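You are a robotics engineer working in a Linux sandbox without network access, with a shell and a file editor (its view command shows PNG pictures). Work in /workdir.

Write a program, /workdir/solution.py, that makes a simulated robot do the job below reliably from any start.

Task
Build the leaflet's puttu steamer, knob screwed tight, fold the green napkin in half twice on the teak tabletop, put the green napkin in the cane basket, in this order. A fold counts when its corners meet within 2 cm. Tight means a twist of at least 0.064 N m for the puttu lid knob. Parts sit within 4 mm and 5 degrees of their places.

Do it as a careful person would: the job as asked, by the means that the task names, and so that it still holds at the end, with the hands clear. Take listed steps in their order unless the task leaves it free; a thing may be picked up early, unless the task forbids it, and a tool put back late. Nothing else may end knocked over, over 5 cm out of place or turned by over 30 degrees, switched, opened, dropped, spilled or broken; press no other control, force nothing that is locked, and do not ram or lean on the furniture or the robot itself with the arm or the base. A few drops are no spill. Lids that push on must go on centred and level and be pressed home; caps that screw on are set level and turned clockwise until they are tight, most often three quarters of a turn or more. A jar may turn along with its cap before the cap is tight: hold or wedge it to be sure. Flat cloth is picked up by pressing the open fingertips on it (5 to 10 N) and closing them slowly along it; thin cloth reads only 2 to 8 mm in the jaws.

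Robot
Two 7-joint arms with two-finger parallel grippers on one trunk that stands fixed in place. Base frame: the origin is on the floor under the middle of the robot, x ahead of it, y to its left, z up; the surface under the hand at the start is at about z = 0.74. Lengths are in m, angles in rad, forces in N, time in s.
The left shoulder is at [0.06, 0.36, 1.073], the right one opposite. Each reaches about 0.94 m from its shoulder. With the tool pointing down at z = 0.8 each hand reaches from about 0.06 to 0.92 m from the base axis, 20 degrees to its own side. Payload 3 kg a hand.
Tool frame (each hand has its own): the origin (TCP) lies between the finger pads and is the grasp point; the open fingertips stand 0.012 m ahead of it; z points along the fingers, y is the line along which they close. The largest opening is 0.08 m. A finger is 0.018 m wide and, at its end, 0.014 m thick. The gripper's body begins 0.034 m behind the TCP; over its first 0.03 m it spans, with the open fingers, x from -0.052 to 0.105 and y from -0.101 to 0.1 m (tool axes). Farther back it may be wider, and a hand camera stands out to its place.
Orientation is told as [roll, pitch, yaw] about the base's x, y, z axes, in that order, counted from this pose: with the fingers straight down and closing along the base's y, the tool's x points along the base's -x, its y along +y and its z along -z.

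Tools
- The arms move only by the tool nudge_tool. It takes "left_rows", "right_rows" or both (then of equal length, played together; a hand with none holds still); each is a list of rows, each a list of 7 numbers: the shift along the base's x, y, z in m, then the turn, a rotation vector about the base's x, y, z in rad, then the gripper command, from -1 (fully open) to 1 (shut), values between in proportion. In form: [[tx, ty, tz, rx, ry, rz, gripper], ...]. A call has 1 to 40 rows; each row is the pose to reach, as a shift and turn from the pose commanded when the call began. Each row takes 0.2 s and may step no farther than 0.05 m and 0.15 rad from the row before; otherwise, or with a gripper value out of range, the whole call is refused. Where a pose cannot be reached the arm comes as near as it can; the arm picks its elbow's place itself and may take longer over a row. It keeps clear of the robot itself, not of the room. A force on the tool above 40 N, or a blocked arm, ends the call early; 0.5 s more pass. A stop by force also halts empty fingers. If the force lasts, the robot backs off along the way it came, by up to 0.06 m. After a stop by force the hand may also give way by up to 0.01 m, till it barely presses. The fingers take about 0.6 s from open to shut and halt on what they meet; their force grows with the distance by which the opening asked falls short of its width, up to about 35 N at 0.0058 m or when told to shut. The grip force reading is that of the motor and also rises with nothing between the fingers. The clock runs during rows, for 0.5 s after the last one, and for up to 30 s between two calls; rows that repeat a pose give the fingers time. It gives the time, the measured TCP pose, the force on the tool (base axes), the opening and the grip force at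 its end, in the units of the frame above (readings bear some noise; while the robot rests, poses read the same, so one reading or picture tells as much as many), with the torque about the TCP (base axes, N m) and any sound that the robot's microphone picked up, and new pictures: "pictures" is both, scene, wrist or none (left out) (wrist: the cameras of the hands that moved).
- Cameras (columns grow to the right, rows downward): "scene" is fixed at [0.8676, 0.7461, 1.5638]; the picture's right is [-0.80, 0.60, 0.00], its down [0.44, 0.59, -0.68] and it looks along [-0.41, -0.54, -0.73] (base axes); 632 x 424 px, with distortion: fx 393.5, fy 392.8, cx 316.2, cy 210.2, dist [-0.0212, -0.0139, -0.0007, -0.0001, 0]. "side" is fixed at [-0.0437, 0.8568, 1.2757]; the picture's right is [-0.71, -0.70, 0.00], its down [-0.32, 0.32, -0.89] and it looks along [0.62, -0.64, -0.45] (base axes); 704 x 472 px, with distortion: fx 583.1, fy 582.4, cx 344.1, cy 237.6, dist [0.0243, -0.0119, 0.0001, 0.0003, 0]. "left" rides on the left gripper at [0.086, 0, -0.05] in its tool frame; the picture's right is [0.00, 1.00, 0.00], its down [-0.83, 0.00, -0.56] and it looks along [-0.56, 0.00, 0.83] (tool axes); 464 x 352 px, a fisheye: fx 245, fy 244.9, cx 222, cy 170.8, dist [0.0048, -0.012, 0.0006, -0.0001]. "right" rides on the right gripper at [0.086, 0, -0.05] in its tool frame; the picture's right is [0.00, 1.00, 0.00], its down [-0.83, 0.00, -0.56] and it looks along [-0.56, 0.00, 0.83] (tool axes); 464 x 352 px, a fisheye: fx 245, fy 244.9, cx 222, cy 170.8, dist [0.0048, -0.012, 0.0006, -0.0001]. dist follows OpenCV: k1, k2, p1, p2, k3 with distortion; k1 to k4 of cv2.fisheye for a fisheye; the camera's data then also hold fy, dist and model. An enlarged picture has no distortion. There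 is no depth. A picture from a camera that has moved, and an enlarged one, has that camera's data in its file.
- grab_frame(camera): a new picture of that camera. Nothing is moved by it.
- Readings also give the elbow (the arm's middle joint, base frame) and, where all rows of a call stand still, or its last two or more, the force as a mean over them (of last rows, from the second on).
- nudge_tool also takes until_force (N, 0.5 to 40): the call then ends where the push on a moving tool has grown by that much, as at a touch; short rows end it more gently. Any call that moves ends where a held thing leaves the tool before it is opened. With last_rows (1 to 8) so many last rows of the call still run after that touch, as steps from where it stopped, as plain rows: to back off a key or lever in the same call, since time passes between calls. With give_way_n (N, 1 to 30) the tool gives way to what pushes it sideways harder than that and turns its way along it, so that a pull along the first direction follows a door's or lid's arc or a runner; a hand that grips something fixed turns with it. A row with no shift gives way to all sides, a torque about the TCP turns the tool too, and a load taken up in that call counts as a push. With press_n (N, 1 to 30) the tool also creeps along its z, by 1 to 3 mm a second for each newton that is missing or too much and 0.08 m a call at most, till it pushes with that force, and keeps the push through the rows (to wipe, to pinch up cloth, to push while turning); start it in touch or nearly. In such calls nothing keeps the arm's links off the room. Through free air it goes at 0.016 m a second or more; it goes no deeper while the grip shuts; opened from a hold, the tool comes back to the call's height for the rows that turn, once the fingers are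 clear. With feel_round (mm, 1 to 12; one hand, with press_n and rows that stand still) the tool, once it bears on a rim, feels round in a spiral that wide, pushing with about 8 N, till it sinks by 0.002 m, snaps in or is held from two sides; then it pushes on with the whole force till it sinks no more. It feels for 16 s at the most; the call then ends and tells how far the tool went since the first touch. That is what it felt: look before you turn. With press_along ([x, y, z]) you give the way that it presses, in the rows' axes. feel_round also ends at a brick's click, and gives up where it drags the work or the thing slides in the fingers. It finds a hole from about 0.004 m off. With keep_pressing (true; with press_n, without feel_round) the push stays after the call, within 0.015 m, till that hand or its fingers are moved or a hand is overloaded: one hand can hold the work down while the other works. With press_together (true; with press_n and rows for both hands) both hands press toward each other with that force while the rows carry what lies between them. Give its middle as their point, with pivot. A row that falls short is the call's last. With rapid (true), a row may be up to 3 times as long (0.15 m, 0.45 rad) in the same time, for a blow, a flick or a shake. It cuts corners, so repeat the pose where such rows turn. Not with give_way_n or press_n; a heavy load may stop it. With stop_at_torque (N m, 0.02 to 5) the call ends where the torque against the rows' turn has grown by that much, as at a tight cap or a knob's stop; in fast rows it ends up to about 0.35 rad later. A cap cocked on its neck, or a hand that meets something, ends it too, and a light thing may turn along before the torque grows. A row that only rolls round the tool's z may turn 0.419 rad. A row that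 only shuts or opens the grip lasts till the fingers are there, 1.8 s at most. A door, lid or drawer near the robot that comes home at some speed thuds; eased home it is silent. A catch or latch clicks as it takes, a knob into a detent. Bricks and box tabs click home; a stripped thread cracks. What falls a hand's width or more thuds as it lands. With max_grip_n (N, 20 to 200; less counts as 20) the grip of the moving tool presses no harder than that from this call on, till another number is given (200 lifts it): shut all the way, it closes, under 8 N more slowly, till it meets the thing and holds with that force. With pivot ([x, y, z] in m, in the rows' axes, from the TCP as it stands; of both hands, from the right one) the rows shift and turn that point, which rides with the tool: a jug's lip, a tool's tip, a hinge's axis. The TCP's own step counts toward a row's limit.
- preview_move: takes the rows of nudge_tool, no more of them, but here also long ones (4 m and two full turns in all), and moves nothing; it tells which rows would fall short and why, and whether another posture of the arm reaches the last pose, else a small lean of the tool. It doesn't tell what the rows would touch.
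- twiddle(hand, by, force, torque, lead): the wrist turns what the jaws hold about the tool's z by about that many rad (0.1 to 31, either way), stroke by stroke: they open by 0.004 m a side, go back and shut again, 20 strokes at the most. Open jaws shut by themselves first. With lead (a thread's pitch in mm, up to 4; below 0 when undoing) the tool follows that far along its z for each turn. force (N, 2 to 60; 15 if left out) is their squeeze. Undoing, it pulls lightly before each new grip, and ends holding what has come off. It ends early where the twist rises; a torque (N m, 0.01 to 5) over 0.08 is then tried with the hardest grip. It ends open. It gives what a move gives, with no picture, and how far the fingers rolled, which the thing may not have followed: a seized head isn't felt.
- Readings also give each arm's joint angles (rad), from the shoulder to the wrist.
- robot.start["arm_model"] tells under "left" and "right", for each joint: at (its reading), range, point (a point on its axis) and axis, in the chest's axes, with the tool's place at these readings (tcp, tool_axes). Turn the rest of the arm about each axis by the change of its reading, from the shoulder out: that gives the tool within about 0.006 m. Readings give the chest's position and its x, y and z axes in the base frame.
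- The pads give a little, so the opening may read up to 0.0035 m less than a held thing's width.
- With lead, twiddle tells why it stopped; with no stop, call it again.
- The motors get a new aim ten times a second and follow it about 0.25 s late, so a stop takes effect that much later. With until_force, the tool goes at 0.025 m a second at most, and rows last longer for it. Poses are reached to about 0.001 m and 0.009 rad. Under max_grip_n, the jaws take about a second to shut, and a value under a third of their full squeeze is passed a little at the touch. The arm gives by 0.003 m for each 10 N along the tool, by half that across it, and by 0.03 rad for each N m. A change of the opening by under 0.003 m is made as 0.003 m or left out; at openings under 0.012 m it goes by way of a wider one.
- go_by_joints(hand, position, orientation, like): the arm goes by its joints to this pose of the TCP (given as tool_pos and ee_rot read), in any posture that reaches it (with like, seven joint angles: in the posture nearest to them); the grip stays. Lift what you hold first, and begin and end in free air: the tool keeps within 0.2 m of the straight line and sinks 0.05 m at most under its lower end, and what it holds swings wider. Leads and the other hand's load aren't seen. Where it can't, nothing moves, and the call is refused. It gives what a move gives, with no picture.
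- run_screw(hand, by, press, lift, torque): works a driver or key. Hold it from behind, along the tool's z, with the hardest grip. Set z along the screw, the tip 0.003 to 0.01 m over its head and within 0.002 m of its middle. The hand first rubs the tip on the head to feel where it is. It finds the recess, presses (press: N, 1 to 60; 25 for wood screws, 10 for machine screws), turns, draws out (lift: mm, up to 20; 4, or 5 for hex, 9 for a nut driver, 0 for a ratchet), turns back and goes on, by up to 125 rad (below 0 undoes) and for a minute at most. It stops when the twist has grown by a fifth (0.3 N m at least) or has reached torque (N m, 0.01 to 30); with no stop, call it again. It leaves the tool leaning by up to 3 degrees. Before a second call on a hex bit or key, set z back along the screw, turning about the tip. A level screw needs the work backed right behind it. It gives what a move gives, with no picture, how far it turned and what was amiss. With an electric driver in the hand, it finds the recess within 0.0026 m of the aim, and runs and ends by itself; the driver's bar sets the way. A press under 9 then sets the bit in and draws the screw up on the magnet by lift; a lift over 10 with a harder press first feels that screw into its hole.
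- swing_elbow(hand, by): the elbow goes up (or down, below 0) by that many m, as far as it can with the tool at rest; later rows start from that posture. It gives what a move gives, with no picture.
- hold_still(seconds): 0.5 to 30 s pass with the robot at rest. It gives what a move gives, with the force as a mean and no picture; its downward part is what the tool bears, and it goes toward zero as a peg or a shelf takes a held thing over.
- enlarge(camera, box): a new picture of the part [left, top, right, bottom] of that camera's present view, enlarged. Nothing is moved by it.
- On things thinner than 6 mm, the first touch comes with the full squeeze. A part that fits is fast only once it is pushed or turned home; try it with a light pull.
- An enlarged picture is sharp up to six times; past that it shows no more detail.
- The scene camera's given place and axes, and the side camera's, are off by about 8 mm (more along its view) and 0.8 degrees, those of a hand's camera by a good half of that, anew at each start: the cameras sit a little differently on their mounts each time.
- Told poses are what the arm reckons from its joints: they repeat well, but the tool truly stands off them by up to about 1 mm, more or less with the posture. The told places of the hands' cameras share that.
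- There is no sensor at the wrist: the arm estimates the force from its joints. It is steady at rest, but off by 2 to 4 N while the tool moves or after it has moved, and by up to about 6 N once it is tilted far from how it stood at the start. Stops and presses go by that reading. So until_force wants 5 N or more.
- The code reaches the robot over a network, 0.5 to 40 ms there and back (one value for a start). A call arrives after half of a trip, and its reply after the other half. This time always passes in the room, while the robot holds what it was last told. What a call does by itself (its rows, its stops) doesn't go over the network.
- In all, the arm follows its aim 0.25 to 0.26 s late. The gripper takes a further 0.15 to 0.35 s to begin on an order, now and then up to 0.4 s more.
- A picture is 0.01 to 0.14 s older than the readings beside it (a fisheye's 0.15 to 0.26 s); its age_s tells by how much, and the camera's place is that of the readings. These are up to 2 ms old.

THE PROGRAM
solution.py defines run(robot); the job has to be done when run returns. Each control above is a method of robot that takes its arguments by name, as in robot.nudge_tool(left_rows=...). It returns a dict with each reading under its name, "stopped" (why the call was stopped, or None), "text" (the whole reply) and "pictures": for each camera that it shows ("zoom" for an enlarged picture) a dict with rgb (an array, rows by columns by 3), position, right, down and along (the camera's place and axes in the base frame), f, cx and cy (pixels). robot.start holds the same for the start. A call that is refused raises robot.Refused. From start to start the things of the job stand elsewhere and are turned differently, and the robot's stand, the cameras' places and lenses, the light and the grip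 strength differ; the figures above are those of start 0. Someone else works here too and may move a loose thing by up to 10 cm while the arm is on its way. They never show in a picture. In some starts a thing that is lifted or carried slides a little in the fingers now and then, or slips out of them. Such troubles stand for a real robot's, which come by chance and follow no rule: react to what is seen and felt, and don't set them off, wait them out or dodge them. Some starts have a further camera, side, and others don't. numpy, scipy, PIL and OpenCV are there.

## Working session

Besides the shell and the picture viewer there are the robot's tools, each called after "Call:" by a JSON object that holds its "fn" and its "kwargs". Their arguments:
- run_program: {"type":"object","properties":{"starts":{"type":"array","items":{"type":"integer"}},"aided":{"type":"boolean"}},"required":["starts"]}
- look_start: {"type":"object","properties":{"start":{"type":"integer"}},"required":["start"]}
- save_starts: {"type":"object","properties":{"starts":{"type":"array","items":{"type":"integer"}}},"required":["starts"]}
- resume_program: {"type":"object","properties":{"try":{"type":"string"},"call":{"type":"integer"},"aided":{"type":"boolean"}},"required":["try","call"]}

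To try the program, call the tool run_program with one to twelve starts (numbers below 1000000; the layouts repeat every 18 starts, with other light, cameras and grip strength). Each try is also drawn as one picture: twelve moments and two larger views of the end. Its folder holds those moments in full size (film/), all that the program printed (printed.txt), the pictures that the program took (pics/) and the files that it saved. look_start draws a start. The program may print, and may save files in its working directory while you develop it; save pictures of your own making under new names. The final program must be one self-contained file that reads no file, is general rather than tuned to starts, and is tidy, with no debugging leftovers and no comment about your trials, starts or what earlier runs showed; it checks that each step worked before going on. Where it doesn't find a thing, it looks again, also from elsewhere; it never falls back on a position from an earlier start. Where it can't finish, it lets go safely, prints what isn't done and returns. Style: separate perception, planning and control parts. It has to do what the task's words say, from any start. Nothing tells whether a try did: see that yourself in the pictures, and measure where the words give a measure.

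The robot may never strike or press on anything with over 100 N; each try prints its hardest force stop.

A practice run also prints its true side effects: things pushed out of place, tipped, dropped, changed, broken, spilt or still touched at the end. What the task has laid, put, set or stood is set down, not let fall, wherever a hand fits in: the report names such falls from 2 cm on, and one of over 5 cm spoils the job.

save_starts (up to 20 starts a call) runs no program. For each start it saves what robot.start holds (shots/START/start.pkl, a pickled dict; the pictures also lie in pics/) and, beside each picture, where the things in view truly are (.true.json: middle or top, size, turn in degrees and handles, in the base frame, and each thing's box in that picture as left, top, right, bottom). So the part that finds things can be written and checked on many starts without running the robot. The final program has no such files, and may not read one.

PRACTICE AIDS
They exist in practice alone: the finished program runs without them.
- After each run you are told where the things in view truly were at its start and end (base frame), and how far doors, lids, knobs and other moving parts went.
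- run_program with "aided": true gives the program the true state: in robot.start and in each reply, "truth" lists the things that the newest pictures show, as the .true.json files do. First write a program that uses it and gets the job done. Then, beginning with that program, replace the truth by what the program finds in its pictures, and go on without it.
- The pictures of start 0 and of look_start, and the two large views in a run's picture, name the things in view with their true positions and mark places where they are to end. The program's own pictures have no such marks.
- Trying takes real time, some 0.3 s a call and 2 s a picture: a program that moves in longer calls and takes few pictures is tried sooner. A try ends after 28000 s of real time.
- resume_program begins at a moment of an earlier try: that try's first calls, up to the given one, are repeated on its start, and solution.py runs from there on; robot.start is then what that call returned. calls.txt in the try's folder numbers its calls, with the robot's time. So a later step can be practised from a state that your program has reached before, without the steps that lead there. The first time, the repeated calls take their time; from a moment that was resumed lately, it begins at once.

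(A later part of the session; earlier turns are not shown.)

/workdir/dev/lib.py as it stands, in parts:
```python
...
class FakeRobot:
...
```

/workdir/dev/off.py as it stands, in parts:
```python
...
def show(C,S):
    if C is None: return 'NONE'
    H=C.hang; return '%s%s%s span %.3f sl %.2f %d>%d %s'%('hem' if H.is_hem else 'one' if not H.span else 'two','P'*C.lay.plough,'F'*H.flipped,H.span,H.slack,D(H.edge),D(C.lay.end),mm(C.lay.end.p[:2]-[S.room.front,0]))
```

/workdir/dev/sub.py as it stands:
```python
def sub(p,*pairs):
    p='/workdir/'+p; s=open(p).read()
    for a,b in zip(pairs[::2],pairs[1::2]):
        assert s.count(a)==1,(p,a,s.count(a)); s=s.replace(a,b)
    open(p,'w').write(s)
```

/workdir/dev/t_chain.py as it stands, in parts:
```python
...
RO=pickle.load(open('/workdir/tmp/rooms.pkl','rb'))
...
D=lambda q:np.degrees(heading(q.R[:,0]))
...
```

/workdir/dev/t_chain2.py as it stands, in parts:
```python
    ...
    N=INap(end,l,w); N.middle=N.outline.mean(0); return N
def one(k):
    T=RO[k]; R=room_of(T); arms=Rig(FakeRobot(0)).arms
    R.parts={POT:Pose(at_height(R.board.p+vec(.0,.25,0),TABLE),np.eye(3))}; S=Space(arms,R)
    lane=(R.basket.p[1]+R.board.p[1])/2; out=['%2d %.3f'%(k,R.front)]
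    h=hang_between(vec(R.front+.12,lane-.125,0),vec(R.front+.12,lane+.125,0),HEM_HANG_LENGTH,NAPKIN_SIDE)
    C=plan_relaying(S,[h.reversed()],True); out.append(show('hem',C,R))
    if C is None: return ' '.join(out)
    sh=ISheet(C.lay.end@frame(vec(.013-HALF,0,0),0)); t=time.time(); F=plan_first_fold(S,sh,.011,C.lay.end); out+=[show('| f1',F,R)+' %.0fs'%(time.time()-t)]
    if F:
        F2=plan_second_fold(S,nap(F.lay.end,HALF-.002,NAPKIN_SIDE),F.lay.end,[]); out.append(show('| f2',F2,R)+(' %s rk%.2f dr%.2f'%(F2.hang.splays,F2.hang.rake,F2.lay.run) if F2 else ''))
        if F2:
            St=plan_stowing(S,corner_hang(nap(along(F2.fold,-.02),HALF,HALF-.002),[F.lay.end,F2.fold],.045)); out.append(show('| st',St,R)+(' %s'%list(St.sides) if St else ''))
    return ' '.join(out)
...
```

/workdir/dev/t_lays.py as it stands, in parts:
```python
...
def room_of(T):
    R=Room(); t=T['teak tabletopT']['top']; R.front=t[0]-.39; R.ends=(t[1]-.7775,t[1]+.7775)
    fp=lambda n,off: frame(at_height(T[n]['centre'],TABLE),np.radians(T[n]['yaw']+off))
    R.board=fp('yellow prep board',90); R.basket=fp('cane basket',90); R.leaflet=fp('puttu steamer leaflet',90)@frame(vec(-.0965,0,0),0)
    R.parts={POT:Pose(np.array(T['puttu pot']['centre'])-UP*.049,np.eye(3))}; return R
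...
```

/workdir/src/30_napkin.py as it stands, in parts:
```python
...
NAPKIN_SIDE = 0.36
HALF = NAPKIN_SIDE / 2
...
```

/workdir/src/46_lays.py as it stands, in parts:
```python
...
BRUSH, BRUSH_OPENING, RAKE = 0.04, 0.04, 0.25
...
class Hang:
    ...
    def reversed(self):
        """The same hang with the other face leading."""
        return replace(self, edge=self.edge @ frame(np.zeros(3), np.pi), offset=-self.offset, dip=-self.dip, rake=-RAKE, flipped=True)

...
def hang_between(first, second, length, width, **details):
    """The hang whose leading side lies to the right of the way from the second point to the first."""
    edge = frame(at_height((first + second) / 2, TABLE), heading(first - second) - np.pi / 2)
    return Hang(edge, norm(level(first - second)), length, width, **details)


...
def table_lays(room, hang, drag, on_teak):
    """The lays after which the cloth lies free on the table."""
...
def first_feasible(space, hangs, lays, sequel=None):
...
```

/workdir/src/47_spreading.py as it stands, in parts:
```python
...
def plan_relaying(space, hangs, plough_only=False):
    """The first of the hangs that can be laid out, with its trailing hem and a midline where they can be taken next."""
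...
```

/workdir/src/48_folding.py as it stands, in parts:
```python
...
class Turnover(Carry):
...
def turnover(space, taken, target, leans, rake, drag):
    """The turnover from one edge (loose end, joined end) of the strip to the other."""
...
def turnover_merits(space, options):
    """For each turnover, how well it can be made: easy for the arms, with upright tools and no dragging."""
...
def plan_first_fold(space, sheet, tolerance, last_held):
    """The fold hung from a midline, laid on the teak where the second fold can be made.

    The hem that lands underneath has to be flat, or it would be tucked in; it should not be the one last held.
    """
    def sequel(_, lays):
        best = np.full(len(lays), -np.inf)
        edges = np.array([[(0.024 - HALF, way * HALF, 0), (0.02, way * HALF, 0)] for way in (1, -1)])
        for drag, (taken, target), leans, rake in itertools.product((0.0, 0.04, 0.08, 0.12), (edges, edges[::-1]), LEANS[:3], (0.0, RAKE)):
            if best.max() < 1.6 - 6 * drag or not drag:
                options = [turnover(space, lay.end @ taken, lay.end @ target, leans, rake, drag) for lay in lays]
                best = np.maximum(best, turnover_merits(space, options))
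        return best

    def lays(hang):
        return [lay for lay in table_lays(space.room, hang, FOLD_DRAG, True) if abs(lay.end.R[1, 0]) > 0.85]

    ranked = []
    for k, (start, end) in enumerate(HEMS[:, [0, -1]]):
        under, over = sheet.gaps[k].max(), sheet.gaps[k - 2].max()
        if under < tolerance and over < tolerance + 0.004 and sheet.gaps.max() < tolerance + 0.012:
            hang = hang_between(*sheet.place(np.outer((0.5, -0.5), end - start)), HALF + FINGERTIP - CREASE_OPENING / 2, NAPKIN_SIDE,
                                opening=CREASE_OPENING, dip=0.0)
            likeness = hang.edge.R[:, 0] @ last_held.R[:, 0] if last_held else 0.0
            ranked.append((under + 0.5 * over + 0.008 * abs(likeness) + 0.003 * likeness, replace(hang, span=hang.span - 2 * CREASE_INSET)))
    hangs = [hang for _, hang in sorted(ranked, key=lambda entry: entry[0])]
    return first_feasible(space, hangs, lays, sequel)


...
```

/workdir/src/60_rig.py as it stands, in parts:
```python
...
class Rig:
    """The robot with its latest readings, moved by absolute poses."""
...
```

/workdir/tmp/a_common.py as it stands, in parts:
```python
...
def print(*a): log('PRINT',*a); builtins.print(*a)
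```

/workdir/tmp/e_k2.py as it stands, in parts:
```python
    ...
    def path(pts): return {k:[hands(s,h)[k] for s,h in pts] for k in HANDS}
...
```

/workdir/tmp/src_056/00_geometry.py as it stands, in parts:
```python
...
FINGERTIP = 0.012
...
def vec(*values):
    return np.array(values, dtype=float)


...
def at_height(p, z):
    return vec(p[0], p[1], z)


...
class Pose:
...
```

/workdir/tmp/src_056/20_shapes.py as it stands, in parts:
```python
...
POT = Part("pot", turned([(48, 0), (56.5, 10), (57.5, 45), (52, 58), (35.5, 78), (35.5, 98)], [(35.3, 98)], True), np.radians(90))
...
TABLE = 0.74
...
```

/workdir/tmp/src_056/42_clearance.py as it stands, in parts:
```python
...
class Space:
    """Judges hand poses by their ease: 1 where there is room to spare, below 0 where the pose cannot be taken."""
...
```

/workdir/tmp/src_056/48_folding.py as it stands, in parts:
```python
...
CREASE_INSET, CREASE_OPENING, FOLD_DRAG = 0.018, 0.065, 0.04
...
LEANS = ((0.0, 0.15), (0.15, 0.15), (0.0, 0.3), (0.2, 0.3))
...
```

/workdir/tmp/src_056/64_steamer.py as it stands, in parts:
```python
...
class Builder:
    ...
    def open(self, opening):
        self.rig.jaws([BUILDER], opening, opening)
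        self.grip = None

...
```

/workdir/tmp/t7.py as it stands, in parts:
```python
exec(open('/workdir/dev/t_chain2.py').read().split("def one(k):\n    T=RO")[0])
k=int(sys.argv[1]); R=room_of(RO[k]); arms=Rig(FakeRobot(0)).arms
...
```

```bash
cd /workdir && cat > tmp/t8.py <<'E'
exec(open('/workdir/dev/t_chain2.py').read().split("def one(k):\n    T=RO")[0])
k=int(sys.argv[1]); R=room_of(RO[k]); arms=Rig(FakeRobot(0)).arms
R.parts={POT:Pose(at_height(R.board.p+vec(.0,.25,0),TABLE),np.eye(3))}; S=Space(arms,R)
print('front',R.front,'basket',R.basket.p,D(R.basket),'board',R.board.p, D(R.board),'leaflet',getattr(R,'leaflet',None))
lane=(R.basket.p[1]+R.board.p[1])/2
h=hang_between(vec(R.front+.2,lane-.18,0),vec(R.front+.2,lane+.18,0),HALF+FINGERTIP-CREASE_OPENING/2,NAPKIN_SIDE,opening=CREASE_OPENING,dip=0.0); h=replace(h,span=.324)
lays=[l for l in table_lays(R,h,FOLD_DRAG,True) if abs(l.end.R[1,0])>.85]
edges=np.array([[(0.024-HALF,w*HALF,0),(0.02,w*HALF,0)] for w in (1,-1)])
lays=[l for l in lays if l.end.R[1,0]*float(sys.argv[2])>0]
print(len(lays))
res=[]
for drag,(ta,tg),leans,rake in itertools.product((0,.04,.08),(edges,edges[::-1]),LEANS[:3],(0,RAKE)):
    o=[turnover(S,l.end@ta,l.end@tg,leans,rake,drag) for l in lays]
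    m=turnover_merits(S,o)
    for l,q,mm in zip(lays,o,m):
        if np.isfinite(mm): res.append((mm+l.merit,'%.3f %.2f %.0f'%(l.end.p[0]-R.front,l.end.p[1],D(l.end)),l.merit,drag,leans,rake,'%.0f'%D(q.hang.edge)))
res.sort(key=lambda r:-r[0]); print(len(res))
for r in res[:10]: print(r)
E
(python tmp/t8.py 8 -1; python tmp/t8.py 8 1) > tmp/o1.txt & (python tmp/t8.py 5 -1; python tmp/t8.py 5 1) > tmp/o2.txt; wait; cat tmp/o1.txt tmp/o2.txt | sed 's/np.float64//g'
```

```text
front 0.345 basket [ 0.519 -0.169  0.74 ] 4.0 board [0.535 0.496 0.74 ] -1.0 leaflet Pose(p=array([0.8396, 0.5734, 0.74  ]), R=array([[ 0.9994,  0.0349,  0.    ],
       [-0.0349,  0.9994,  0.    ],
       [ 0.    ,  0.    ,  1.    ]]))
687
4585
((1.7999999999999996), '0.214 0.06 -105', (-0.0), 0, (0.0, 0.15), 0, '-15')
((1.7999999999999996), '0.229 0.06 -105', (-0.0), 0, (0.0, 0.15), 0, '-15')
((1.7999999999999996), '0.244 0.06 -105', (-0.0), 0, (0.0, 0.15), 0, '-15')
((1.7999999999999996), '0.249 0.06 -112', (-0.0), 0, (0.0, 0.15), 0, '-22')
((1.7999999999999996), '0.259 0.06 -105', (-0.0), 0, (0.0, 0.15), 0, '-15')
((1.7999999999999996), '0.210 0.07 -98', (-0.0), 0, (0.0, 0.15), 0, '-8')
((1.7999999999999996), '0.214 0.08 -105', (-0.0), 0, (0.0, 0.15), 0, '-15')
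((1.7999999999999996), '0.225 0.07 -98', (-0.0), 0, (0.0, 0.15), 0, '-8')
((1.7999999999999996), '0.229 0.08 -105', (-0.0), 0, (0.0, 0.15), 0, '-15')
((1.7999999999999996), '0.240 0.07 -98', (-0.0), 0, (0.0, 0.15), 0, '-8')
front 0.345 basket [ 0.519 -0.169  0.74 ] 4.0 board [0.535 0.496 0.74 ] -1.0 leaflet Pose(p=array([0.8396, 0.5734, 0.74  ]), R=array([[ 0.9994,  0.0349,  0.    ],
       [-0.0349,  0.9994,  0.    ],
       [ 0.    ,  0.    ,  1.    ]]))
703
4908
((1.7999999999999996), '0.245 0.21 82', (-0.0), 0, (0.0, 0.15), 0, '-7')
((1.7999999999999996), '0.311 0.21 68', (-0.0), 0, (0.0, 0.15), 0, '-23')
((1.7999999999999996), '0.230 0.23 82', (-0.0), 0, (0.0, 0.15), 0, '-7')
((1.7999999999999996), '0.256 0.23 75', (-0.0), 0, (0.0, 0.15), 0, '-15')
((1.7999999999999996), '0.281 0.23 68', (-0.0), 0, (0.0, 0.15), 0, '-23')
((1.7999999999999996), '0.271 0.23 75', (-0.0), 0, (0.0, 0.15), 0, '-15')
((1.7999999999999996), '0.296 0.23 68', (-0.0), 0, (0.0, 0.15), 0, '-23')
((1.7999999999999996), '0.320 0.22 60', (-0.0), 0, (0.0, 0.15), 0, '-30')
((1.7999999999999996), '0.241 0.25 75', (-0.0), 0, (0.0, 0.15), 0, '-15')
((1.7999999999999996), '0.266 0.25 68', (-0.0), 0, (0.0, 0.15), 0, '-23')
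front 0.395 basket [ 0.651 -0.132  0.74 ] -17.0 board [0.58  0.518 0.74 ] 1.0 leaflet Pose(p=array([0.8049, 0.6004, 0.74  ]), R=array([[ 0.9962,  0.0872,  0.    ],
       [-0.0872,  0.9962,  0.    ],
       [ 0.    ,  0.    ,  1.    ]]))
538
1512
((1.2499999999999996), '0.189 0.09 -112', (-0.3), 0, (0.15, 0.0), 0.25, '-22')
((1.2499999999999996), '0.189 0.11 -112', (-0.3), 0, (0.15, 0.0), 0.25, '-22')
((1.2199999999999995), '0.204 0.07 -112', (-0.3), 0.04, (0.0, 0.15), 0, '158')
((1.2199999999999995), '0.219 0.07 -112', (-0.3), 0.04, (0.0, 0.15), 0, '158')
((1.2195211956660952), '0.204 0.09 -112', (-0.0), 0, (0.15, 0.0), 0.25, '-22')
((1.169642512500286), '0.195 0.11 -120', (-0.0), 0, (0.15, 0.0), 0.25, '-30')
((1.1605206295847892), '0.204 0.07 -112', (-0.3), 0, (0.15, 0.0), 0.25, '-22')
((1.1538752355443938), '0.195 0.13 -120', (-0.0), 0, (0.15, 0.0), 0.25, '-30')
((1.0694405239213856), '0.195 0.13 -120', (-0.0), 0.04, (0.15, 0.0), 0.25, '-30')
((1.062596327960491), '0.229 0.07 -105', (-0.0), 0.08, (0.0, 0.15), 0, '165')
front 0.395 basket [ 0.651 -0.132  0.74 ] -17.0 board [0.58  0.518 0.74 ] 1.0 leaflet Pose(p=array([0.8049, 0.6004, 0.74  ]), R=array([[ 0.9962,  0.0872,  0.    ],
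       [-0.0872,  0.9962,  0.    ],
       [ 0.    ,  0.    ,  1.    ]]))
539
1399
((0.9899999999999995), '0.286 0.26 75', (-0.0), 0.08, (0.0, 0.15), 0.25, '165')
((0.9899999999999995), '0.271 0.28 75', (-0.0), 0.08, (0.0, 0.15), 0.25, '165')
((0.9699999999999998), '0.281 0.28 68', (-0.0), 0.04, (0.0, 0.3), 0.25, '158')
((0.9699999999999998), '0.296 0.28 68', (-0.0), 0.04, (0.0, 0.3), 0.25, '158')
((0.9399999999999995), '0.281 0.28 68', (-0.0), 0.08, (0.0, 0.3), 0, '158')
((0.9399999999999995), '0.296 0.28 68', (-0.0), 0.08, (0.0, 0.3), 0, '158')
((0.6899999999999995), '0.326 0.26 68', (-0.0), 0.08, (0.0, 0.3), 0.25, '158')
((0.6899999999999995), '0.341 0.26 68', (-0.0), 0.08, (0.0, 0.3), 0.25, '158')
((0.6899999999999995), '0.266 0.28 68', (-0.0), 0.08, (0.0, 0.3), 0.25, '158')
((0.6899999999999995), '0.281 0.28 68', (-0.0), 0.08, (0.0, 0.3), 0.25, '158')
```

```bash
cd /workdir && python - <<'E'
import sys; sys.path.insert(0,'dev')
from sub import sub
sub('src/48_folding.py',
'''    def sequel(_, lays):
        best = np.full(len(lays), -np.inf)''','''    def sequel(least, _, lays):
        best = np.full(len(lays), -np.inf)''',
'''                best = np.maximum(best, turnover_merits(space, options))
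        return best
''','''                best = np.maximum(best, turnover_merits(space, options))
        return np.where(best > least, best, -np.inf)
''',
'''    return first_feasible(space, hangs, lays, sequel)''',
'''    return first_feasible(space, hangs, lays, functools.partial(sequel, 0.3)) or first_feasible(space, hangs, lays, functools.partial(sequel, -2))''')
sub('dev/t_chain2.py',"C=plan_relaying(S,[h.reversed()],True);","C=plan_relaying(S,[h.reversed()],True) or plan_relaying(S,[h.reversed()]) or plan_relaying(S,[h]);",
"out.append(show('hem',C,R))","out.append(show('hem',C,R)+(' fl' if C and C.hang.flipped else ''))")
E
time python dev/t_chain2.py 5 8 11 9
```

```text
 5 0.395 hem 0>-83(0.24,0.06) m-1.4 e0.9 fl | f1 98>98(0.21,0.26) m-0.0 e1.0 32s | f2 -172>-172(0.34,0.21) m0.0 e0.0 (0.15, 0.0) rk0.25 dr0.02 | st -37>-152(0.20,-0.16) m0.0 e1.0 ['left']
 8 0.345 hem 0>0(0.39,0.15)P m0.7 e0.8 fl | f1 90>82(0.23,0.21) m-0.1 e1.0 13s | f2 -7>-8(0.08,0.17) m0.0 e0.9 (0.0, 0.15) rk0.00 dr0.00 | st -143>-131(0.13,-0.22) m0.0 e1.0 ['right']
11 0.345 hem 0>7(0.37,0.25)P m-0.2 e0.8 fl | f1 -83>-90(0.21,0.13) m-0.0 e1.0 33s | f2 -0>-0(0.06,0.19) m0.0 e0.2 (0.0, 0.3) rk0.00 dr0.00 | st 135>136(0.16,-0.08) m0.0 e1.0 ['right']
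 9 0.345 hem 0>0(0.37,0.10)P m0.7 e0.8 fl | f1 -90>-98(0.21,-0.00) m-0.0 e0.1 8s | f2 -8>-8(0.07,0.08) m0.0 e0.8 (0.15, 0.0) rk0.00 dr0.00 | st 128>137(0.14,-0.19) m0.0 e1.0 ['right']
real	0m52.940s
user	1m40.607s
sys	0m0.378s
```

```bash
cd /workdir && for f in tmp/a_common.py tmp/c_common.py tmp/e_f1.py tmp/e_c4.py tmp/e_k5.py dev/dbg.py dev/v.sh; do echo "#### $f"; cat $f; done; echo; cut -c1-300 tmp/saved.py | head -20
```

```text
#### tmp/a_common.py
def tcheck(tag,S,q):
    t=TRUTH.get(NAMES[S])
    if t and q is not None: log('  ',tag,S.name,'err',np.round(1000*(q@vec(.0245*(S is CUP),0,S.height/2)-t['centre']),1),'tilt %.0f/%d'%(np.degrees(angle_between(q.axis,UP)),t['tilt']),'true',t['centre'],t['yaw'])
    else: log('  ',tag,S.name,'NONE',t and t['centre'])
CNT=[0]; KEEP=[True]
_lr=Pilot.look
def _lk(P,*a,**k):
    v=_lr(P,*a,**k); CNT[0]+=1
    if KEEP[0]: keep('v%02d'%CNT[0],v)
    return v
Pilot.look=_lk
_insp=Pilot.inspect
def inspect(P,S,q):
    n=CNT[0]; r=_insp(P,S,q); tcheck('inspect v%d-%d #%d t%s'%(n+1,CNT[0],P.rig.ncall,P.rig.readings['time']),S,r); return r
Pilot.inspect=inspect
_low=Builder.lower
def lower(B,goal):
    h=_low(B,goal); log('   lower',B.grip.part.name,'h %.1f'%(1000*h),'dxy',np.round(1000*(B.tool.p-goal.p)[:2],1),'w',B.rig.width('left'),'F',B.rig.force('left')); tcheck('held',B.grip.part,B.room.parts[B.grip.part]); return h
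Builder.lower=lower
_cl=Builder.close
def close(B,g):
    try: _cl(B,g)
    finally: log('   close',g.part.name,'pitch %.1f'%g.pitch,B.rig.width('left'),g.width)
Builder.close=close
_add=Builder.add
def add(B,S):
    _add(B,S); B.pilot.glance(LOOKER); log('ADDED',S.name,'#%d'%B.rig.ncall,'t',B.rig.readings['time'],'real %.0f'%(time.time()-T0),'foot',B.foot); tlog('on',*[x for x in B.stack+[S] if NAMES[x] in TRUTH])
Builder.add=add
_sc=Builder.screw
def screw(B,a,n):
    z=B.tool.p[2]; y=[TRUTH[NAMES[S]]['yaw'] for S in (KNOB,LID,CUP)]; _sc(B,a,n); log('   screw %.1f sunk %.1f'%(n,1000*(z-B.tool.p[2])),'yaws',y,[TRUTH[NAMES[S]]['yaw'] for S in (KNOB,LID,CUP)],'T',B.rig.readings['left_wrist_torque'])
Builder.screw=screw
def print(*a): log('PRINT',*a); builtins.print(*a)
#### tmp/c_common.py
SH={'n':0}
def corners(): return np.array(TRUTH['green napkin']['own_corners'])
def snap(g):
    g.call('grab_frame',camera='scene'); return corners()
mm=lambda x:np.round(1000*np.asarray(x)).astype(int).tolist()
def wrist(g,name,hands=HANDS,box=(110,90,340,350)):
    for h in hands: cv2.imwrite(name+h[0]+'.png',g.call('enlarge',camera=h,box=list(box))['pictures']['zoom']['rgb'][:,:,::-1])
def spread(c): return sorted(mm([norm(c[i]-c[j]) for i,j in itertools.combinations(range(4),2)]))
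_look=Folder.look
def look(F):
    KEEP[0]=False; N=_look(F); SH['n']+=1; name=SH['name']='n%02d'%SH['n']; SH['N']=N; SH['view']=F.view; keep(name,F.view); extra=''
    c=corners() if 'green napkin' in TRUTH else None
    if N.is_folded(0) and c is not None:
        S=Sheet(N); ideal=S.place(SQUARE*HALF); k=[int(np.argmin(norm(c-p))) for p in ideal]
        extra='sheet '+' '.join('%d:s%.0f/d%.0f/z%.0f'%(k[i],1000*s,1000*norm(level(c[k[i]]-ideal[i])),1000*(c[k[i],2]-F.room.floor(c[k[i]]))-1) for i,s in sorted(enumerate(S.shortfall(SQUARE*HALF)),key=lambda e:k[e[0]]))+' hems %s'%mm(S.gaps[:,1:-1].max(axis=1))
    elif F.folds and c is not None: extra='d %s z %s'%(spread(c),mm(c[:,2]-.741))
    cv2.imwrite(name+'.png',draw_nap(N,F.view,TRUTH))
    if F.folds: zoom_at(F.rig,name+'_s',N.middle,.24 if len(F.folds)<2 else .14)
    log('LOOK',name,'%.2f'%N.share,'f%d'%len(F.folds),int(N.is_folded(len(F.folds))),mm(bounding_rectangle(N.outline)[1]),extra,'#%d'%F.rig.ncall,'t%.0f'%F.rig.readings['time'],'real %.0f'%(time.time()-T0)); return N
Folder.look=look
_co=Folder.carry_out
def carry_out(F,C):
    name=SH['name']; H=C.hang; im=draw_nap(SH['N'],SH['view'],TRUTH,list(H.points)); D=lambda q:np.degrees(heading(q.R[:,0]))
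    kind='turn' if isinstance(C,Turnover) else 'stow' if H.pinned else 'fold' if H.length<.2 else 'one' if not H.span else 'thru' if H.slack>.041 else 'hem'
    kind+='P'*C.lay.plough+'F'*H.flipped
    log(' PLAN',kind,'span %.3f'%H.span,'%.0f>%.0f'%(D(H.edge),D(C.lay.end)),mm(C.lay.end.p[:2]-[F.room.front,0]),'run %.2f'%C.lay.run,'rake %.2f'%H.rake,H.splays or '',''.join(h[0] for h in C.sides))
    cv2.putText(im,'%s %.0f>%.0f'%(kind,D(H.edge),D(C.lay.end)),(90,im.shape[0]-8),0,.8,(255,255,255),2); cv2.imwrite(name+'.png',im)
    _co(F,C)
Folder.carry_out=carry_out
_stroke=Folder.stroke
def stroke(F,lines):
    im=draw_nap(SH['N'],SH['view'],TRUTH); I=lambda p:tuple(np.round(SH['N'].plan.cells(np.array(p))).astype(int)); ok=[]
    for l in lines:
        s=plan_stroke(F.pilot.space(),l,'left'); ok.append(s[0][0] if s else '-'); cv2.arrowedLine(im,I(l[0]),I(l[1]),(255,255,0) if s else (0,0,255),1)
    cv2.imwrite(SH['name']+'.png',im); log(' STROKE',''.join(ok)); _stroke(F,lines)
Folder.stroke=stroke
_taut=Folder.draw_taut
def taut(s,c):
    r=_taut(s,c); log('  taut %.3f -> %.3f'%(c.hang.span,r)); return r
Folder.draw_taut=taut
_pinch=Folder.pinch
def pinch(s,c):
    try: _pinch(s,c)
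    finally: log('  pinch',[s.rig.width(h) for h in c.sides],'z',[round(1000*float(s.rig.pose(h).p[2]-c.picks[h].p[2]),1) for h in c.sides],'#%d'%s.rig.ncall)
Folder.pinch=pinch
_brush=Folder.brush_out
def brush(s,hands,ahead):
    p=s.rig.pose(hands[0]).p; _brush(s,hands,ahead); log('  brush %.3f open %.3f'%((s.rig.pose(hands[0]).p-p)@ahead,s.rig.opening[hands[0]]))
Folder.brush_out=brush
_share=green_share
def green_share(v,p):
    r=_share(v,p); log('  covered %.2f'%r); return r
#### tmp/e_f1.py
@guarded
def run(P):
    import traceback
    KEEP[0]=False
    P.survey(); log('mount',P.mount.error*1000,'front',P.room.front)
    for S in PARTS: tcheck('survey',S,P.room.parts.get(S))
    B=Builder(P)
    try: B.build(); log('BUILT t',P.rig.readings['time'],'#%d'%P.rig.ncall)
    except Exception: log(traceback.format_exc())
    F=Folder(P); F.fold_and_stow(); log('STOWED',dists()[1])
#### tmp/e_c4.py
@guarded
def run(P):
    short_survey(P); move_pot(P); F=Folder(P)
    for i in range(24):
        if time.time()-T0>(1750 if not F.folds else 2200): break
        try:
            if F.advance(): log('STOWED',spread(corners())); return
        except StepFailed as e: print(e)
    F.look()
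#### tmp/e_k5.py
L=.036; INSET=.09; TOP=.045
def lowfold(a,b,top):
    D=norm(b.p-a.p); pts=[(.002,.015),(.012,.03),(.035,top),(.07,top),(D/2,top),(D-.075,top),(D-.03,min(top,.035)),(D-.005,.02),(D,.005)]
    return [a.blend(b,s/D).raised(z) for s,z in pts]
@guarded
def run(P):
    restore(P,145); g=P.rig; R=P.room; F=Folder(P); c=snap(g); h='left'
    order=list(np.argsort(-c[:,0])); far=c[order[:2]].mean(0); near=c[order[2:]].mean(0); u=unit(level(far-near))
    A=frame(at_height(far,TABLE),heading(u))@frame(vec(0,-INSET,0),0); B=frame(at_height(near,TABLE),heading(u))@frame(vec(0,-INSET,0),0)
    E0=frame(at_height(near,TABLE),heading(u))
    def st(tag,E=None,pic=None):
        c=snap(g); E=E or Pose(at_height(c[order[3]],TABLE),E0.R); q=(E.inverse()@c)[order]
        log(tag,'x',mm(q[:,0]),'y',mm(q[:,1]),'z',mm(q[:,2]),'worst',spread(c)[-1],'| at',mm(E.inverse()@g.pose(h).p),'w %.1f'%(1000*g.width(h)),'#%d'%g.ncall)
        if pic: zoom_at(g,pic,g.pose(h).p-[0,0,.03],.15)
    st('start',E0); way=lowfold(along(A,-L),along(B,L-.002),TOP); s=best_side(P,h,[A]+way)
    edge_pinch(F,h,A,s,L,.045,.04,.015); st('shut',E0,'s0')
    g.follow({h:[tool_at(E,s) for E in way[:4]]},speed=.08,go_on=True); st('up',E0,'s1')
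    g.follow({h:[tool_at(E,s) for E in way[4:6]]},speed=.1,go_on=True); st('late',E0,'s2')
    g.follow({h:[tool_at(E,s) for E in way[6:]]},speed=.06,rest=1,go_on=True); st('placed',E0)
    F.work_jaws([h],(.014,.022,.031,.04,.04),-u); g.follow({h:[g.pose(h).shifted(-u*.04)]},speed=.04); st('swept',E0)
    g.follow({h:[g.pose(h).raised(.05)]},speed=.1); st('off',E0)
    R.napkin=E0@np.array([(0,0,0),(.18,0,0),(.18,-.18,0),(0,-.18,0)]); g.opening[h]=.08; N=F.look(); cv2.imwrite('s3.png',draw_nap(N,F.view,TRUTH)); log('rect',bounding_rectangle(N.outline)[1],'#%d'%g.ncall)
    K=N.corners_round(frame(np.zeros(3),heading(u)))[2]; K=at_height(K,TABLE); out=unit(level(K-N.middle)); h='right'
    E=frame(K,heading(out)); Lc=.045; best=None
    for h in HANDS:
      for q in range(4):
        mid=frame(at_height(R.basket.p,TABLE),heading(R.basket.R[:,0])+np.pi/4+q*np.pi/2); sweep=wrap(heading(mid.R[:,0])-heading(out))
        up=[along(E,-Lc,.02),along(E,-Lc-.02,.1),along(E,-.13,.27)]; top=along(mid,-.2,.27)
        way=up+[frame(up[-1].p+k*(top.p-up[-1].p),heading(out)+k*sweep) for k in (.25,.5,.75,1)]+[along(mid,-.12,.2),along(mid,0,.11),along(mid,.07,.045),along(mid,.09,.014)]
        for s in (1,-1):
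            e=P.space().path_ease({h:[tool_at(w,s) for w in [E]+way]},.04); log('   ',h,q,s,round(e,2),round(sweep,2)); e=min(e,.5)-.1*abs(sweep)
            if best is None or e>best[0]: best=(e,h,s,way)
    _,h,s,way=best
    edge_pinch(F,h,E,s,Lc,.055,.04,.015); st('shut')
    g.follow({h:[tool_at(E,s) for E in way[:7]]},speed=.12,rest=2,go_on=True); st('hang'); zoom_at(g,'s4',g.pose(h).p-[0,0,.12],.2)
    g.follow({h:[tool_at(E,s) for E in way[7:]]},speed=.1,rest=1,go_on=True); st('in')
    ahead=way[-1].R[:,0]; F.work_jaws([h],(.014,.022,.031,.036,.036),ahead); st('open')
    F.lift_off([h]); st('off'); R.napkin=R.basket@BASKET.corners*[1,1,1]; N=F.see(R.napkin); cv2.imwrite('s5.png',F.view.rgb[:,:,::-1])
#### dev/dbg.py
import builtins, pickle, time, json, os, sys, traceback
_trace=open('trace.txt','w')
np.set_printoptions(precision=4,suppress=True,linewidth=170)
_log=open('log.txt','w'); T0=time.time()
def log(*a): builtins.print(*a,file=_log,flush=True)
TRUTH={}
_call=Rig.call
def _note(r):
    for t in r.get('truth') or []: TRUTH[t['name']+('T' if 'top' in t else '')]=t
def call(s,control,**k):
    r=_call(s,control,**k); _note(r); s.ncall=getattr(s,'ncall',0)+1
    odd=[l for l in r['text'].split('\n') if not l.startswith(('time','left_','right_','chest','left joints allow','right joints allow','taken','stops so far')) and 'cx and cy' not in l]
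    if odd: log('  #%d t=%s'%(s.ncall,s.readings['time']),control,' | '.join(odd)[:400])
    R=s.readings; hs=[h for h in HANDS if h+'_rows' in k or k.get('hand')==h] or ['left']
    builtins.print('#%d t=%s %s'%(s.ncall,R['time'],control),sys._getframe(1).f_code.co_name,'<'.join(f.name for f in traceback.extract_stack()[-7:-2][::-1]),{a:(len(b) if a.endswith('rows') else b) for a,b in k.items() if a not in('like','position','orientation','box')},*['%s p %s r %s w %s gf %s F %s T %s'%(h[0],R[h+'_tool_pos'],R[h+'_ee_rot'],R[h+'_grip_width'],R[h+'_grasp_force'],R[h+'_wrist_force'],R[h+'_wrist_torque']) for h in hs],r['stopped'] or '',file=_trace,flush=True)
    return r
Rig.call=call
def state(g,h,tag=''):
    r=g.readings; log(tag,h,'#%d'%g.ncall,'t',r['time'],'real %.0f'%(time.time()-T0),'p',g.pose(h).p,'rot',r[h+'_ee_rot'],'F',g.force(h),'w',g.width(h),'gf',r[h+'_grasp_force'],'q',np.round(g.joints(h),2))
def keep(name,v):
    v=pickle.loads(pickle.dumps({k:(x.p,x.R) if isinstance(x,Pose) else x for k,x in vars(v).items() if k not in('raw_colours','hidden','mount')}|{'error':v.mount.error,'cast':v.mount.cast,'truth':dict(TRUTH)}))
    pickle.dump(v,open(name+'.vw','wb'))
def _project(c,P):
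    A=np.array([c['right'],c['down'],c['along']]); q=(np.array(P)-c['position'])@A.T
    return np.stack([c['cx']+c['f']*q[:,0]/q[:,2],c['cy']+c['f']*q[:,1]/q[:,2]],1)
_cams={}
def zoom_at(g,name,P,rad,cam='scene'):
    if cam not in _cams: _cams[cam]=g.robot.start['pictures'].get(cam) or g.call('grab_frame',camera=cam)['pictures'][cam]
    c=_cams[cam]; H,W=c['rgb'].shape[:2]; u=_project(c,np.array([P]))[0]; k=c['f']*rad/norm(np.array(P)-c['position'])
    try: p=g.call('enlarge',camera=cam,box=[int(x) for x in (max(0,u[0]-k),max(0,u[1]-k),min(W,u[0]+k),min(H,u[1]+k))])['pictures']['zoom']; cv2.imwrite(name+'.png',p['rgb'][:,:,::-1])
    except StepFailed: pass
def guarded(f):
    def run(robot):
        import traceback
        P=Pilot(robot); P.rig.ncall=0; _note(robot.start)
        try: f(P)
        except Exception: log(traceback.format_exc())
        log('end t %s real %.0f'%(P.rig.readings['time'],time.time()-T0))
    return run
NAMES={POT:'puttu pot',NOZZLE:'steam nozzle',CUP:'puttu cup',SIEVE:'sieve disc',LID:'puttu cup lid',KNOB:'puttu lid knob'}
def tpose(S):
    t=TRUTH[NAMES[S]]; R=turn(UP*np.radians(t['yaw'])); c=np.array(t['centre'])
    return Pose(c-R@[.0245 if S is CUP else 0,0,S.height/2],R)
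def tlog(tag,*Ss):
    for S in Ss:
        t=TRUTH[NAMES[S]]; log(' ',tag,S.name,'foot',tpose(S).p,'yaw',t['yaw'],'tilt',t['tilt'])
def cd(tag):
    if 'green napkin' not in TRUTH: return
    c=np.array(TRUTH['green napkin']['own_corners']); log(tag,'dist',{f'{i}{j}':round(1000*norm(c[i]-c[j])) for i,j in itertools.combinations(range(4),2)},c.tolist())
    return c
def draw_nap(N,view,truth=None,marks=()):
    P=N.plan; im=sample(view.rgb,view.project(P.grid))[:,:,::-1].copy(); I=lambda p:tuple(np.round(P.cells(np.array(p))).astype(int))
    for p,h in zip(N.outline,N.hem):
        cv2.circle(im,I(p),1,(255,80,0) if h>.3 else (0,0,0),-1)
    for t in N.tips:
        if t.likeness>.3: cv2.putText(im,'%.2f'%t.likeness,I(t.p-.025*t.inward-[0,.02,0]),0,.7,(0,255,255),2)

    if truth and 'green napkin' in truth:
      for i,c in enumerate(truth['green napkin']['own_corners']): cv2.circle(im,I(c),4,(0,0,255),-1); cv2.putText(im,'%d:%d'%(i,round(c[2]*1000-741)),I(np.array(c)+[.022,.004,0]),0,.6,(80,80,255),2)
    for m in marks: cv2.drawMarker(im,I(m),(255,255,0),0,22,2)
    cv2.putText(im,'%.2f'%N.share,(5,im.shape[0]-8),0,.8,(255,255,255),2)
    return im[::-1,::-1] if 0 else im
def restore(P,s):
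    g=P.rig; R=P.room; D=SAVED[s]; TRUTH.update({k:v for k,v in D['truth'].items() if k not in TRUTH})
    P.mount.cast=np.array(D['cast']); P.mount.error=np.array(D['error'])
    t=TRUTH['teak tabletopT']['top']; R.front=t[0]-.39; R.ends=(t[1]-.7775,t[1]+.7775)
    def fp(n,off): t=TRUTH[n]; return frame(at_height(t['centre'],TABLE),np.radians(t['yaw']+off))
    R.board=fp('yellow prep board',90); R.basket=fp('cane basket',90); R.leaflet=fp('puttu steamer leaflet',90)@frame(vec(-.0965,0,0),0)
    R.parts={S:tpose(S) for S in PARTS if NAMES[S] in TRUTH}; c=np.array(TRUTH['green napkin']['corners']+TRUTH['green napkin']['own_corners']); R.napkin=c*[1,1,0]+[0,0,TABLE]
def closeup(P,name,p,d=.2,el=.5,r=.06,yaws=ALL_ROUND):
    try: v=P.look(np.array([p]),r,(d,d+.04),(el,el+.15,el+.3),yaws); cv2.imwrite(name+'.png',v.rgb[:,:,::-1])
    except StepFailed as e: log('closeup',name,e)
#### dev/v.sh
#!/bin/bash
# dev/v.sh RUN starts... : compact log
r=$1; shift
for s in "$@"; do echo "== $s"; grep -vE "pinch \[|taut|^mount|changed by as much|^end" runs/${r}_start$s/log.txt | sed -E 's/ real [0-9]*//; s/nudge_tool//; s/ t=[0-9.]*//; s/ #[0-9]+ t[0-9]+$//; s/ run [0-9.]+//; s/ rake 0.00//; s/span //; s/  lr$//; s/stopped in row [0-9]+ \((.)[a-z]* hand\): the force on the tool passed its limit.*/40N\1/; s/(.)[a-z]* hand out of reach.*: the arm ([a-z ]*).*/OOR\1 \2/; s/, /,/g; s/LOOK //; s/sheet //; s/PLAN //; s/ open 0.040//; s/covered /cv/; s/PRINT /!/' | awk '{ if ($1 ~ /^n[0-9][0-9]$/) printf "\n%s", $0; else {$1=$1; printf " | %s", $0}}' | cut -c1-230; echo; done

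SAVED= {145: {'cast': [0.0, -0.020885477066040048, 0.05243494033813477], 'error': [-0.0017254254526783645, 0.0018318639197334719, -0.0010790709863763139, -0.0008588536566998629, 0.002046597193849114, -0.0009331108500495505], 'truth': {'puttu pot': {'name': 'puttu pot', 'centre': [0.442, 0.844, 0.789
```

```bash
cd /workdir && cat src/60_rig.py src/62_pilot.py
```

```text
# ---------------------------------------------------------------------------
# Control: the robot's calls
# ---------------------------------------------------------------------------

ROW_TIME = 0.2
MAX_ROWS = 40
ARM_STIFFNESS = 4500


class Rig:
    """The robot with its latest readings, moved by absolute poses."""

    def __init__(self, robot):
        self.robot = robot
        self.readings = dict(robot.start)
        chest = Pose(np.array(self.readings["chest position"]), np.array(self.readings["chest axes"]).T)
        self.arms = {hand: ArmModel(robot.start["arm_model"][hand], chest) for hand in HANDS}
        self.opening = {hand: FULL_OPENING if self.width(hand) > 0.02 else 0.0 for hand in HANDS}

    def call(self, control, **arguments):
        try:
            reply = getattr(self.robot, control)(**arguments)
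        except self.robot.Refused as refusal:
            raise StepFailed(f"{control} was refused: {refusal}") from refusal
        self.readings.update(reply)
        return reply

    def pose(self, hand):
        axes = Rotation.from_euler("xyz", self.readings[hand + "_ee_rot"]).as_matrix() @ FINGERS_DOWN
        return Pose(np.array(self.readings[hand + "_tool_pos"]), axes)

    def joints(self, hand):
        return np.array(self.readings[hand + "_joint angles"])

    def width(self, hand):
        return self.readings[hand + "_grip_width"]

    def force(self, hand):
        return np.array(self.readings[hand + "_wrist_force"])

    def torque(self, hand):
        return np.array(self.readings[hand + "_wrist_torque"])

    def wait(self, seconds):
        self.call("hold_still", seconds=seconds)

    def play(self, steps, go_on=False, **options):
        """Play {hand: [(pose, opening), ...]} and give the last reply; with go_on, a loss of what is held does not end it."""
        total, done = len(next(iter(steps.values()))), 0
        while True:
            rows = {}
            for hand, row_goals in steps.items():
                start = self.pose(hand)
                rows[hand] = np.array([np.r_[pose.p - start.p, turn_vector(pose.R @ start.R.T), 1 - 2 * opening / FULL_OPENING]
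                                       for pose, opening in row_goals[done:done + MAX_ROWS]])
                if done and norm(rows[hand][0, :3]) > 0.045:
                    return self.play({hand: [(self.pose(hand).blend(goals[done][0], 0.5), goals[done][1]), *goals[done:]]
                                      for hand, goals in steps.items()}, go_on, **options)
            turned = np.max([norm(r[:, 3:6]) for r in rows.values()], axis=0)
            count = int(np.argmax(turned > 2.8)) or len(turned)
            reply = self.call("nudge_tool", **{hand + "_rows": r[:count].tolist() for hand, r in rows.items()}, **options)
            lost = go_on and re.search(r"row (\d+).*left the tool", reply["stopped"] or "")
            done += int(lost[1]) if lost else count
            for hand, row_goals in steps.items():
                self.opening[hand] = row_goals[done - 1][1]
            if lost:
                reply["stopped"] = None
            if done == total or reply["stopped"] or "out of reach" in reply["text"]:
                return reply

    def follow(self, paths, speed=0.2, spin=0.6, rest=0, **options):
        """Take the hands through their waypoints {hand: [pose, ...]} together."""
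        steps = {hand: [] for hand in paths}
        legs = {hand: list(itertools.pairwise([self.pose(hand), *path])) for hand, path in paths.items()}
        for leg in zip(*legs.values()):
            seconds = max(max(norm(b.p - a.p) / speed, norm(turn_vector(b.R @ a.R.T)) / spin) for a, b in leg)
            count = max(1, int(np.ceil(seconds / ROW_TIME - 0.1)))
            for hand, (a, b) in zip(paths, leg):
                steps[hand] += [(a.blend(b, (i + 1) / count), self.opening[hand]) for i in range(count)]
        return self.play({hand: rows + rows[-1:] * rest for hand, rows in steps.items()}, **options)

    def glide(self, paths, within=0.003, lever=0.06, **options):
        """As follow, but the hands have to arrive; a small miss is corrected. A miss in angle counts with the lever."""
        for _ in range(3):
            reply = self.follow(paths, **options)
            paths = {hand: path[-1:] for hand, path in paths.items()}
            miss = max(max(norm(self.pose(hand).p - goal.p), lever * norm(turn_vector(self.pose(hand).R @ goal.R.T)))
                       for hand, (goal,) in paths.items())
            if reply["stopped"] or miss < within or "out of reach" in reply["text"]:
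                break
        if reply["stopped"] or miss > 0.006:
            raise StepFailed(f"a hand did not get to its place ({reply['stopped'] or 'out of reach'})")

    def move(self, hand, *path, **options):
        return self.glide({hand: path}, **options)

    def swing(self, hand, pose):
        """Go to a pose in free air, by the joints where the arm has to change its posture."""
        joints, margin = (x[0] for x in self.arms[hand].solve([pose]))
        if margin < 0:
            raise StepFailed(f"the {hand} hand cannot reach {np.round(pose.p, 2)}")
        angles = Rotation.from_matrix(pose.R @ FINGERS_DOWN).as_euler("xyz")
        self.call("go_by_joints", hand=hand, position=pose.p.tolist(), orientation=angles.tolist(), like=joints.tolist())

    def loads(self, hands):
        return {hand: self.force(hand)[2] for hand in hands}

    def bear_down(self, unloaded, force, gap):
        """Press the fingertips, which stand over a surface by about the gap, on it till the loads {hand: load} have grown by that force."""
        for step in range(4):
            missing = {hand: force - self.force(hand)[2] + idle for hand, idle in unloaded.items()}
            if max(map(abs, missing.values())) < 0.35 * force:
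                return
            depths = {hand: np.clip(missing[hand] / ARM_STIFFNESS, -0.002, 0.002) + gap * (step == 0) for hand in hands}
            self.play({hand: [(self.pose(hand).raised(-depth), self.opening[hand])] for hand, depth in depths.items()}, go_on=True)

    def jaws(self, hands, *openings, **options):
        """Take the fingers of the hands through the openings."""
        return self.play({hand: [(self.pose(hand), opening) for opening in openings] for hand in hands}, go_on=True, **options)


# ---------------------------------------------------------------------------
# Control: moving about the room and looking
# ---------------------------------------------------------------------------

class Pilot:
    """Takes the hands from place to place and keeps the picture of the room."""

    def __init__(self, robot):
        self.rig, self.room, self.mount = Rig(robot), Room(), Mount()

    def space(self, without=()):
        return Space(self.rig.arms, self.room, without)

    def travel(self, hand, goal):
        """Go to the goal, straight if it is near and the way is free, else over everything and down on it from above."""
        rig, space = self.rig, self.space()
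        if space.is_short_way(hand, rig.pose(hand), goal, rig.joints(hand)):
            rig.move(hand, goal, spin=0.7)
            return
        up, over = space.route(hand, rig.pose(hand), goal, rig.opening[hand])
        if norm(up.p - rig.pose(hand).p) > 0.005:
            rig.follow({hand: [up]})
        try:
            rig.swing(hand, over)
        except StepFailed:
            rig.swing(hand, space.parked(hand))
            rig.swing(hand, over)
        if norm(goal.p - rig.pose(hand).p) > 0.004:
            rig.move(hand, goal)

    def park(self, hand):
        place = self.space().parked(hand)
        if norm(self.rig.pose(hand).p - place.p) > 0.05:
            self.travel(hand, place)

    def lens(self):
        return self.rig.call("grab_frame", camera=LOOKER)["pictures"][LOOKER]

    def glance(self, hand):
        """The whole picture of a hand's camera; that of the hand which does not look about is taken to show mostly teak."""
        rig = self.rig
        view = View(rig.call("grab_frame", camera=hand)["pictures"][hand], rig.pose(hand), rig.width(hand), self.mount)
        if hand != LOOKER:
            view.mount = Mount(cast=colour_cast(view))
        return view

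    def picture(self, points, margin):
        """A picture from the looking hand, enlarged round the points."""
        rig = self.rig
        tool, opening = rig.pose(LOOKER), rig.width(LOOKER)
        pixels = vec(self.lens["cx"], self.lens["cy"]) + self.lens["f"] * sight_angles(tool, points)
        border = self.lens["f"] * margin / norm(points.mean(axis=0) - tool @ CAMERA_MOUNT)
        box = np.array([pixels.min(axis=0) - border, pixels.max(axis=0) + border]).clip(0, self.lens["rgb"].shape[1::-1])
        return View(rig.call("enlarge", camera=LOOKER, box=box.astype(int).ravel().tolist())["pictures"]["zoom"], tool, opening, self.mount)

    def look(self, points, margin, distances, elevations, yaws=ALL_ROUND):
        self.park(other(LOOKER))
        self.travel(LOOKER, plan_look(self.space(), self.rig.joints(LOOKER), points, distances, elevations, yaws))
        self.rig.wait(0.5)
        return self.picture(points, margin)

    def look_round(self, points, margin, distances, elevations, count):
        """Pictures of the points from so many sides, as far apart as can be reached, so that the camera's errors cancel."""
        views = [self.look(points, margin, distances, elevations)]
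        for apart in (2.9, 2.3, 1.5, 1.5, 1.0)[2 * (count > 2):]:
            taken = np.array([heading(points.mean(axis=0) - view.told.p) for view in views])
            if len(views) < count:
                with contextlib.suppress(StepFailed):
                    views.append(self.look(points, margin, distances, elevations, ALL_ROUND[np.abs(wrap(ALL_ROUND[:, None] - taken)).min(axis=1) > apart]))
        return views

    def overviews(self):
        """Pictures of the whole table from high up."""
        self.park(other(LOOKER))
        for side in (0.2, 0.35, 0.05):
            self.travel(LOOKER, viewpoint(vec(0.56, side, TABLE), 0.58, np.pi, 1.5, 0.1))
            self.rig.wait(0.5)
            yield self.glance(LOOKER)

    def overlook(self):
        """Find the table and its furniture in one picture, and give that picture."""
        for view in self.overviews():
            try:
                self.mount.cast = colour_cast(view)
                vars(self.room).update(vars(find_room(view)))
                return view
            except StepFailed as trouble:
                print(f"Looking over the table: {trouble}.")
        raise StepFailed("the table with the board and the basket cannot be made out")

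    def survey(self):
        """Find everything, and with the board as a gauge the true place of the hand's camera."""
        room, overview = self.room, self.overlook()
        views = self.look_round(room.board @ (BOARD.corners * (1.15, 1.5, 1)), 0.02, (0.42, 0.38, 0.46), (1.2, 1.35, 1.05), 3)
        board = fit({BOARD: room.board}, [overview, *views], (0.012, 0.008, 0.005, 0.003, 0.002, 0.0015), mount=self.mount)[BOARD]
        vars(room).update(vars(find_room(overview)), board=board, napkin=rough_napkin(overview))
        for part in (POT, LID, NOZZLE, CUP, SIEVE, KNOB):
            pose = find_part(part, views, room)
            if pose is not None:
                room.parts[part] = pose
        room.parts = fit({BOARD: board, **room.parts}, [overview, *views], FINE, mount=self.mount)
        room.board = room.parts.pop(BOARD)
        for part in PARTS:
            if part not in room.parts:
                room.parts[part] = self.search(part)

    def search(self, part):
        """Look for a part ever farther from where it was last seen."""
        room = self.room
        first = room.parts[part].p if part in room.parts else room.board.p
        middles = [first, *sorted((vec(room.front + 0.24, y, TABLE) for y in np.arange(-0.2, room.ends[1] - 0.1, 0.25)), key=lambda p: norm(p - first))]
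        for middle, size in zip(middles, [0.15] + [0.24] * len(middles)):
            pose = find_part(part, self.look_round(middle + ring(size, 0, 8), 0.02, (0.38, 0.43, 0.33), (1.2, 1.35, 1.05), 2), room)
            if pose is not None:
                return pose
        raise StepFailed(f"the {part.name} is nowhere to be seen")

    def inspect(self, part, pose):
        """The part's pose as seen from close by, or None if it is not there."""
        middle = np.array([pose @ (UP * part.height / 2)])
        margin = 0.03 + (0.09 if part.handle else max(part.radius, part.height / 2))
        distances = 0.16 + part.height / 2 + vec(0, 0.03, 0.07, 0.12)
        views = self.look_round(middle, margin, distances, (1.15, 1.0, 1.3), 2)
        pose = find_part(part, views, self.room)
        if part is not KNOB or pose is None:
            return pose
        if right_way_up(pose, views) is None:
            yaws = heading(pose.axis) + np.add.outer((0, np.pi), (0, -0.25, 0.25, -0.45, 0.45)).ravel()
            views.append(self.look(middle, margin, distances, (0.65, 0.8), yaws))
            pose = refine(part, pose, views)[0]
        return right_way_up(pose, views) or pose

    def locate(self, part):
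        """Find the part, wherever it is now, and note its pose."""
        for attempt in range(3):
            if attempt or part not in self.room.parts:
                self.room.parts[part] = self.search(part)
            pose = self.inspect(part, self.room.parts[part])
            if pose is not None:
                self.room.parts[part] = pose
                return pose
        raise StepFailed(f"the {part.name} cannot be made out")
```

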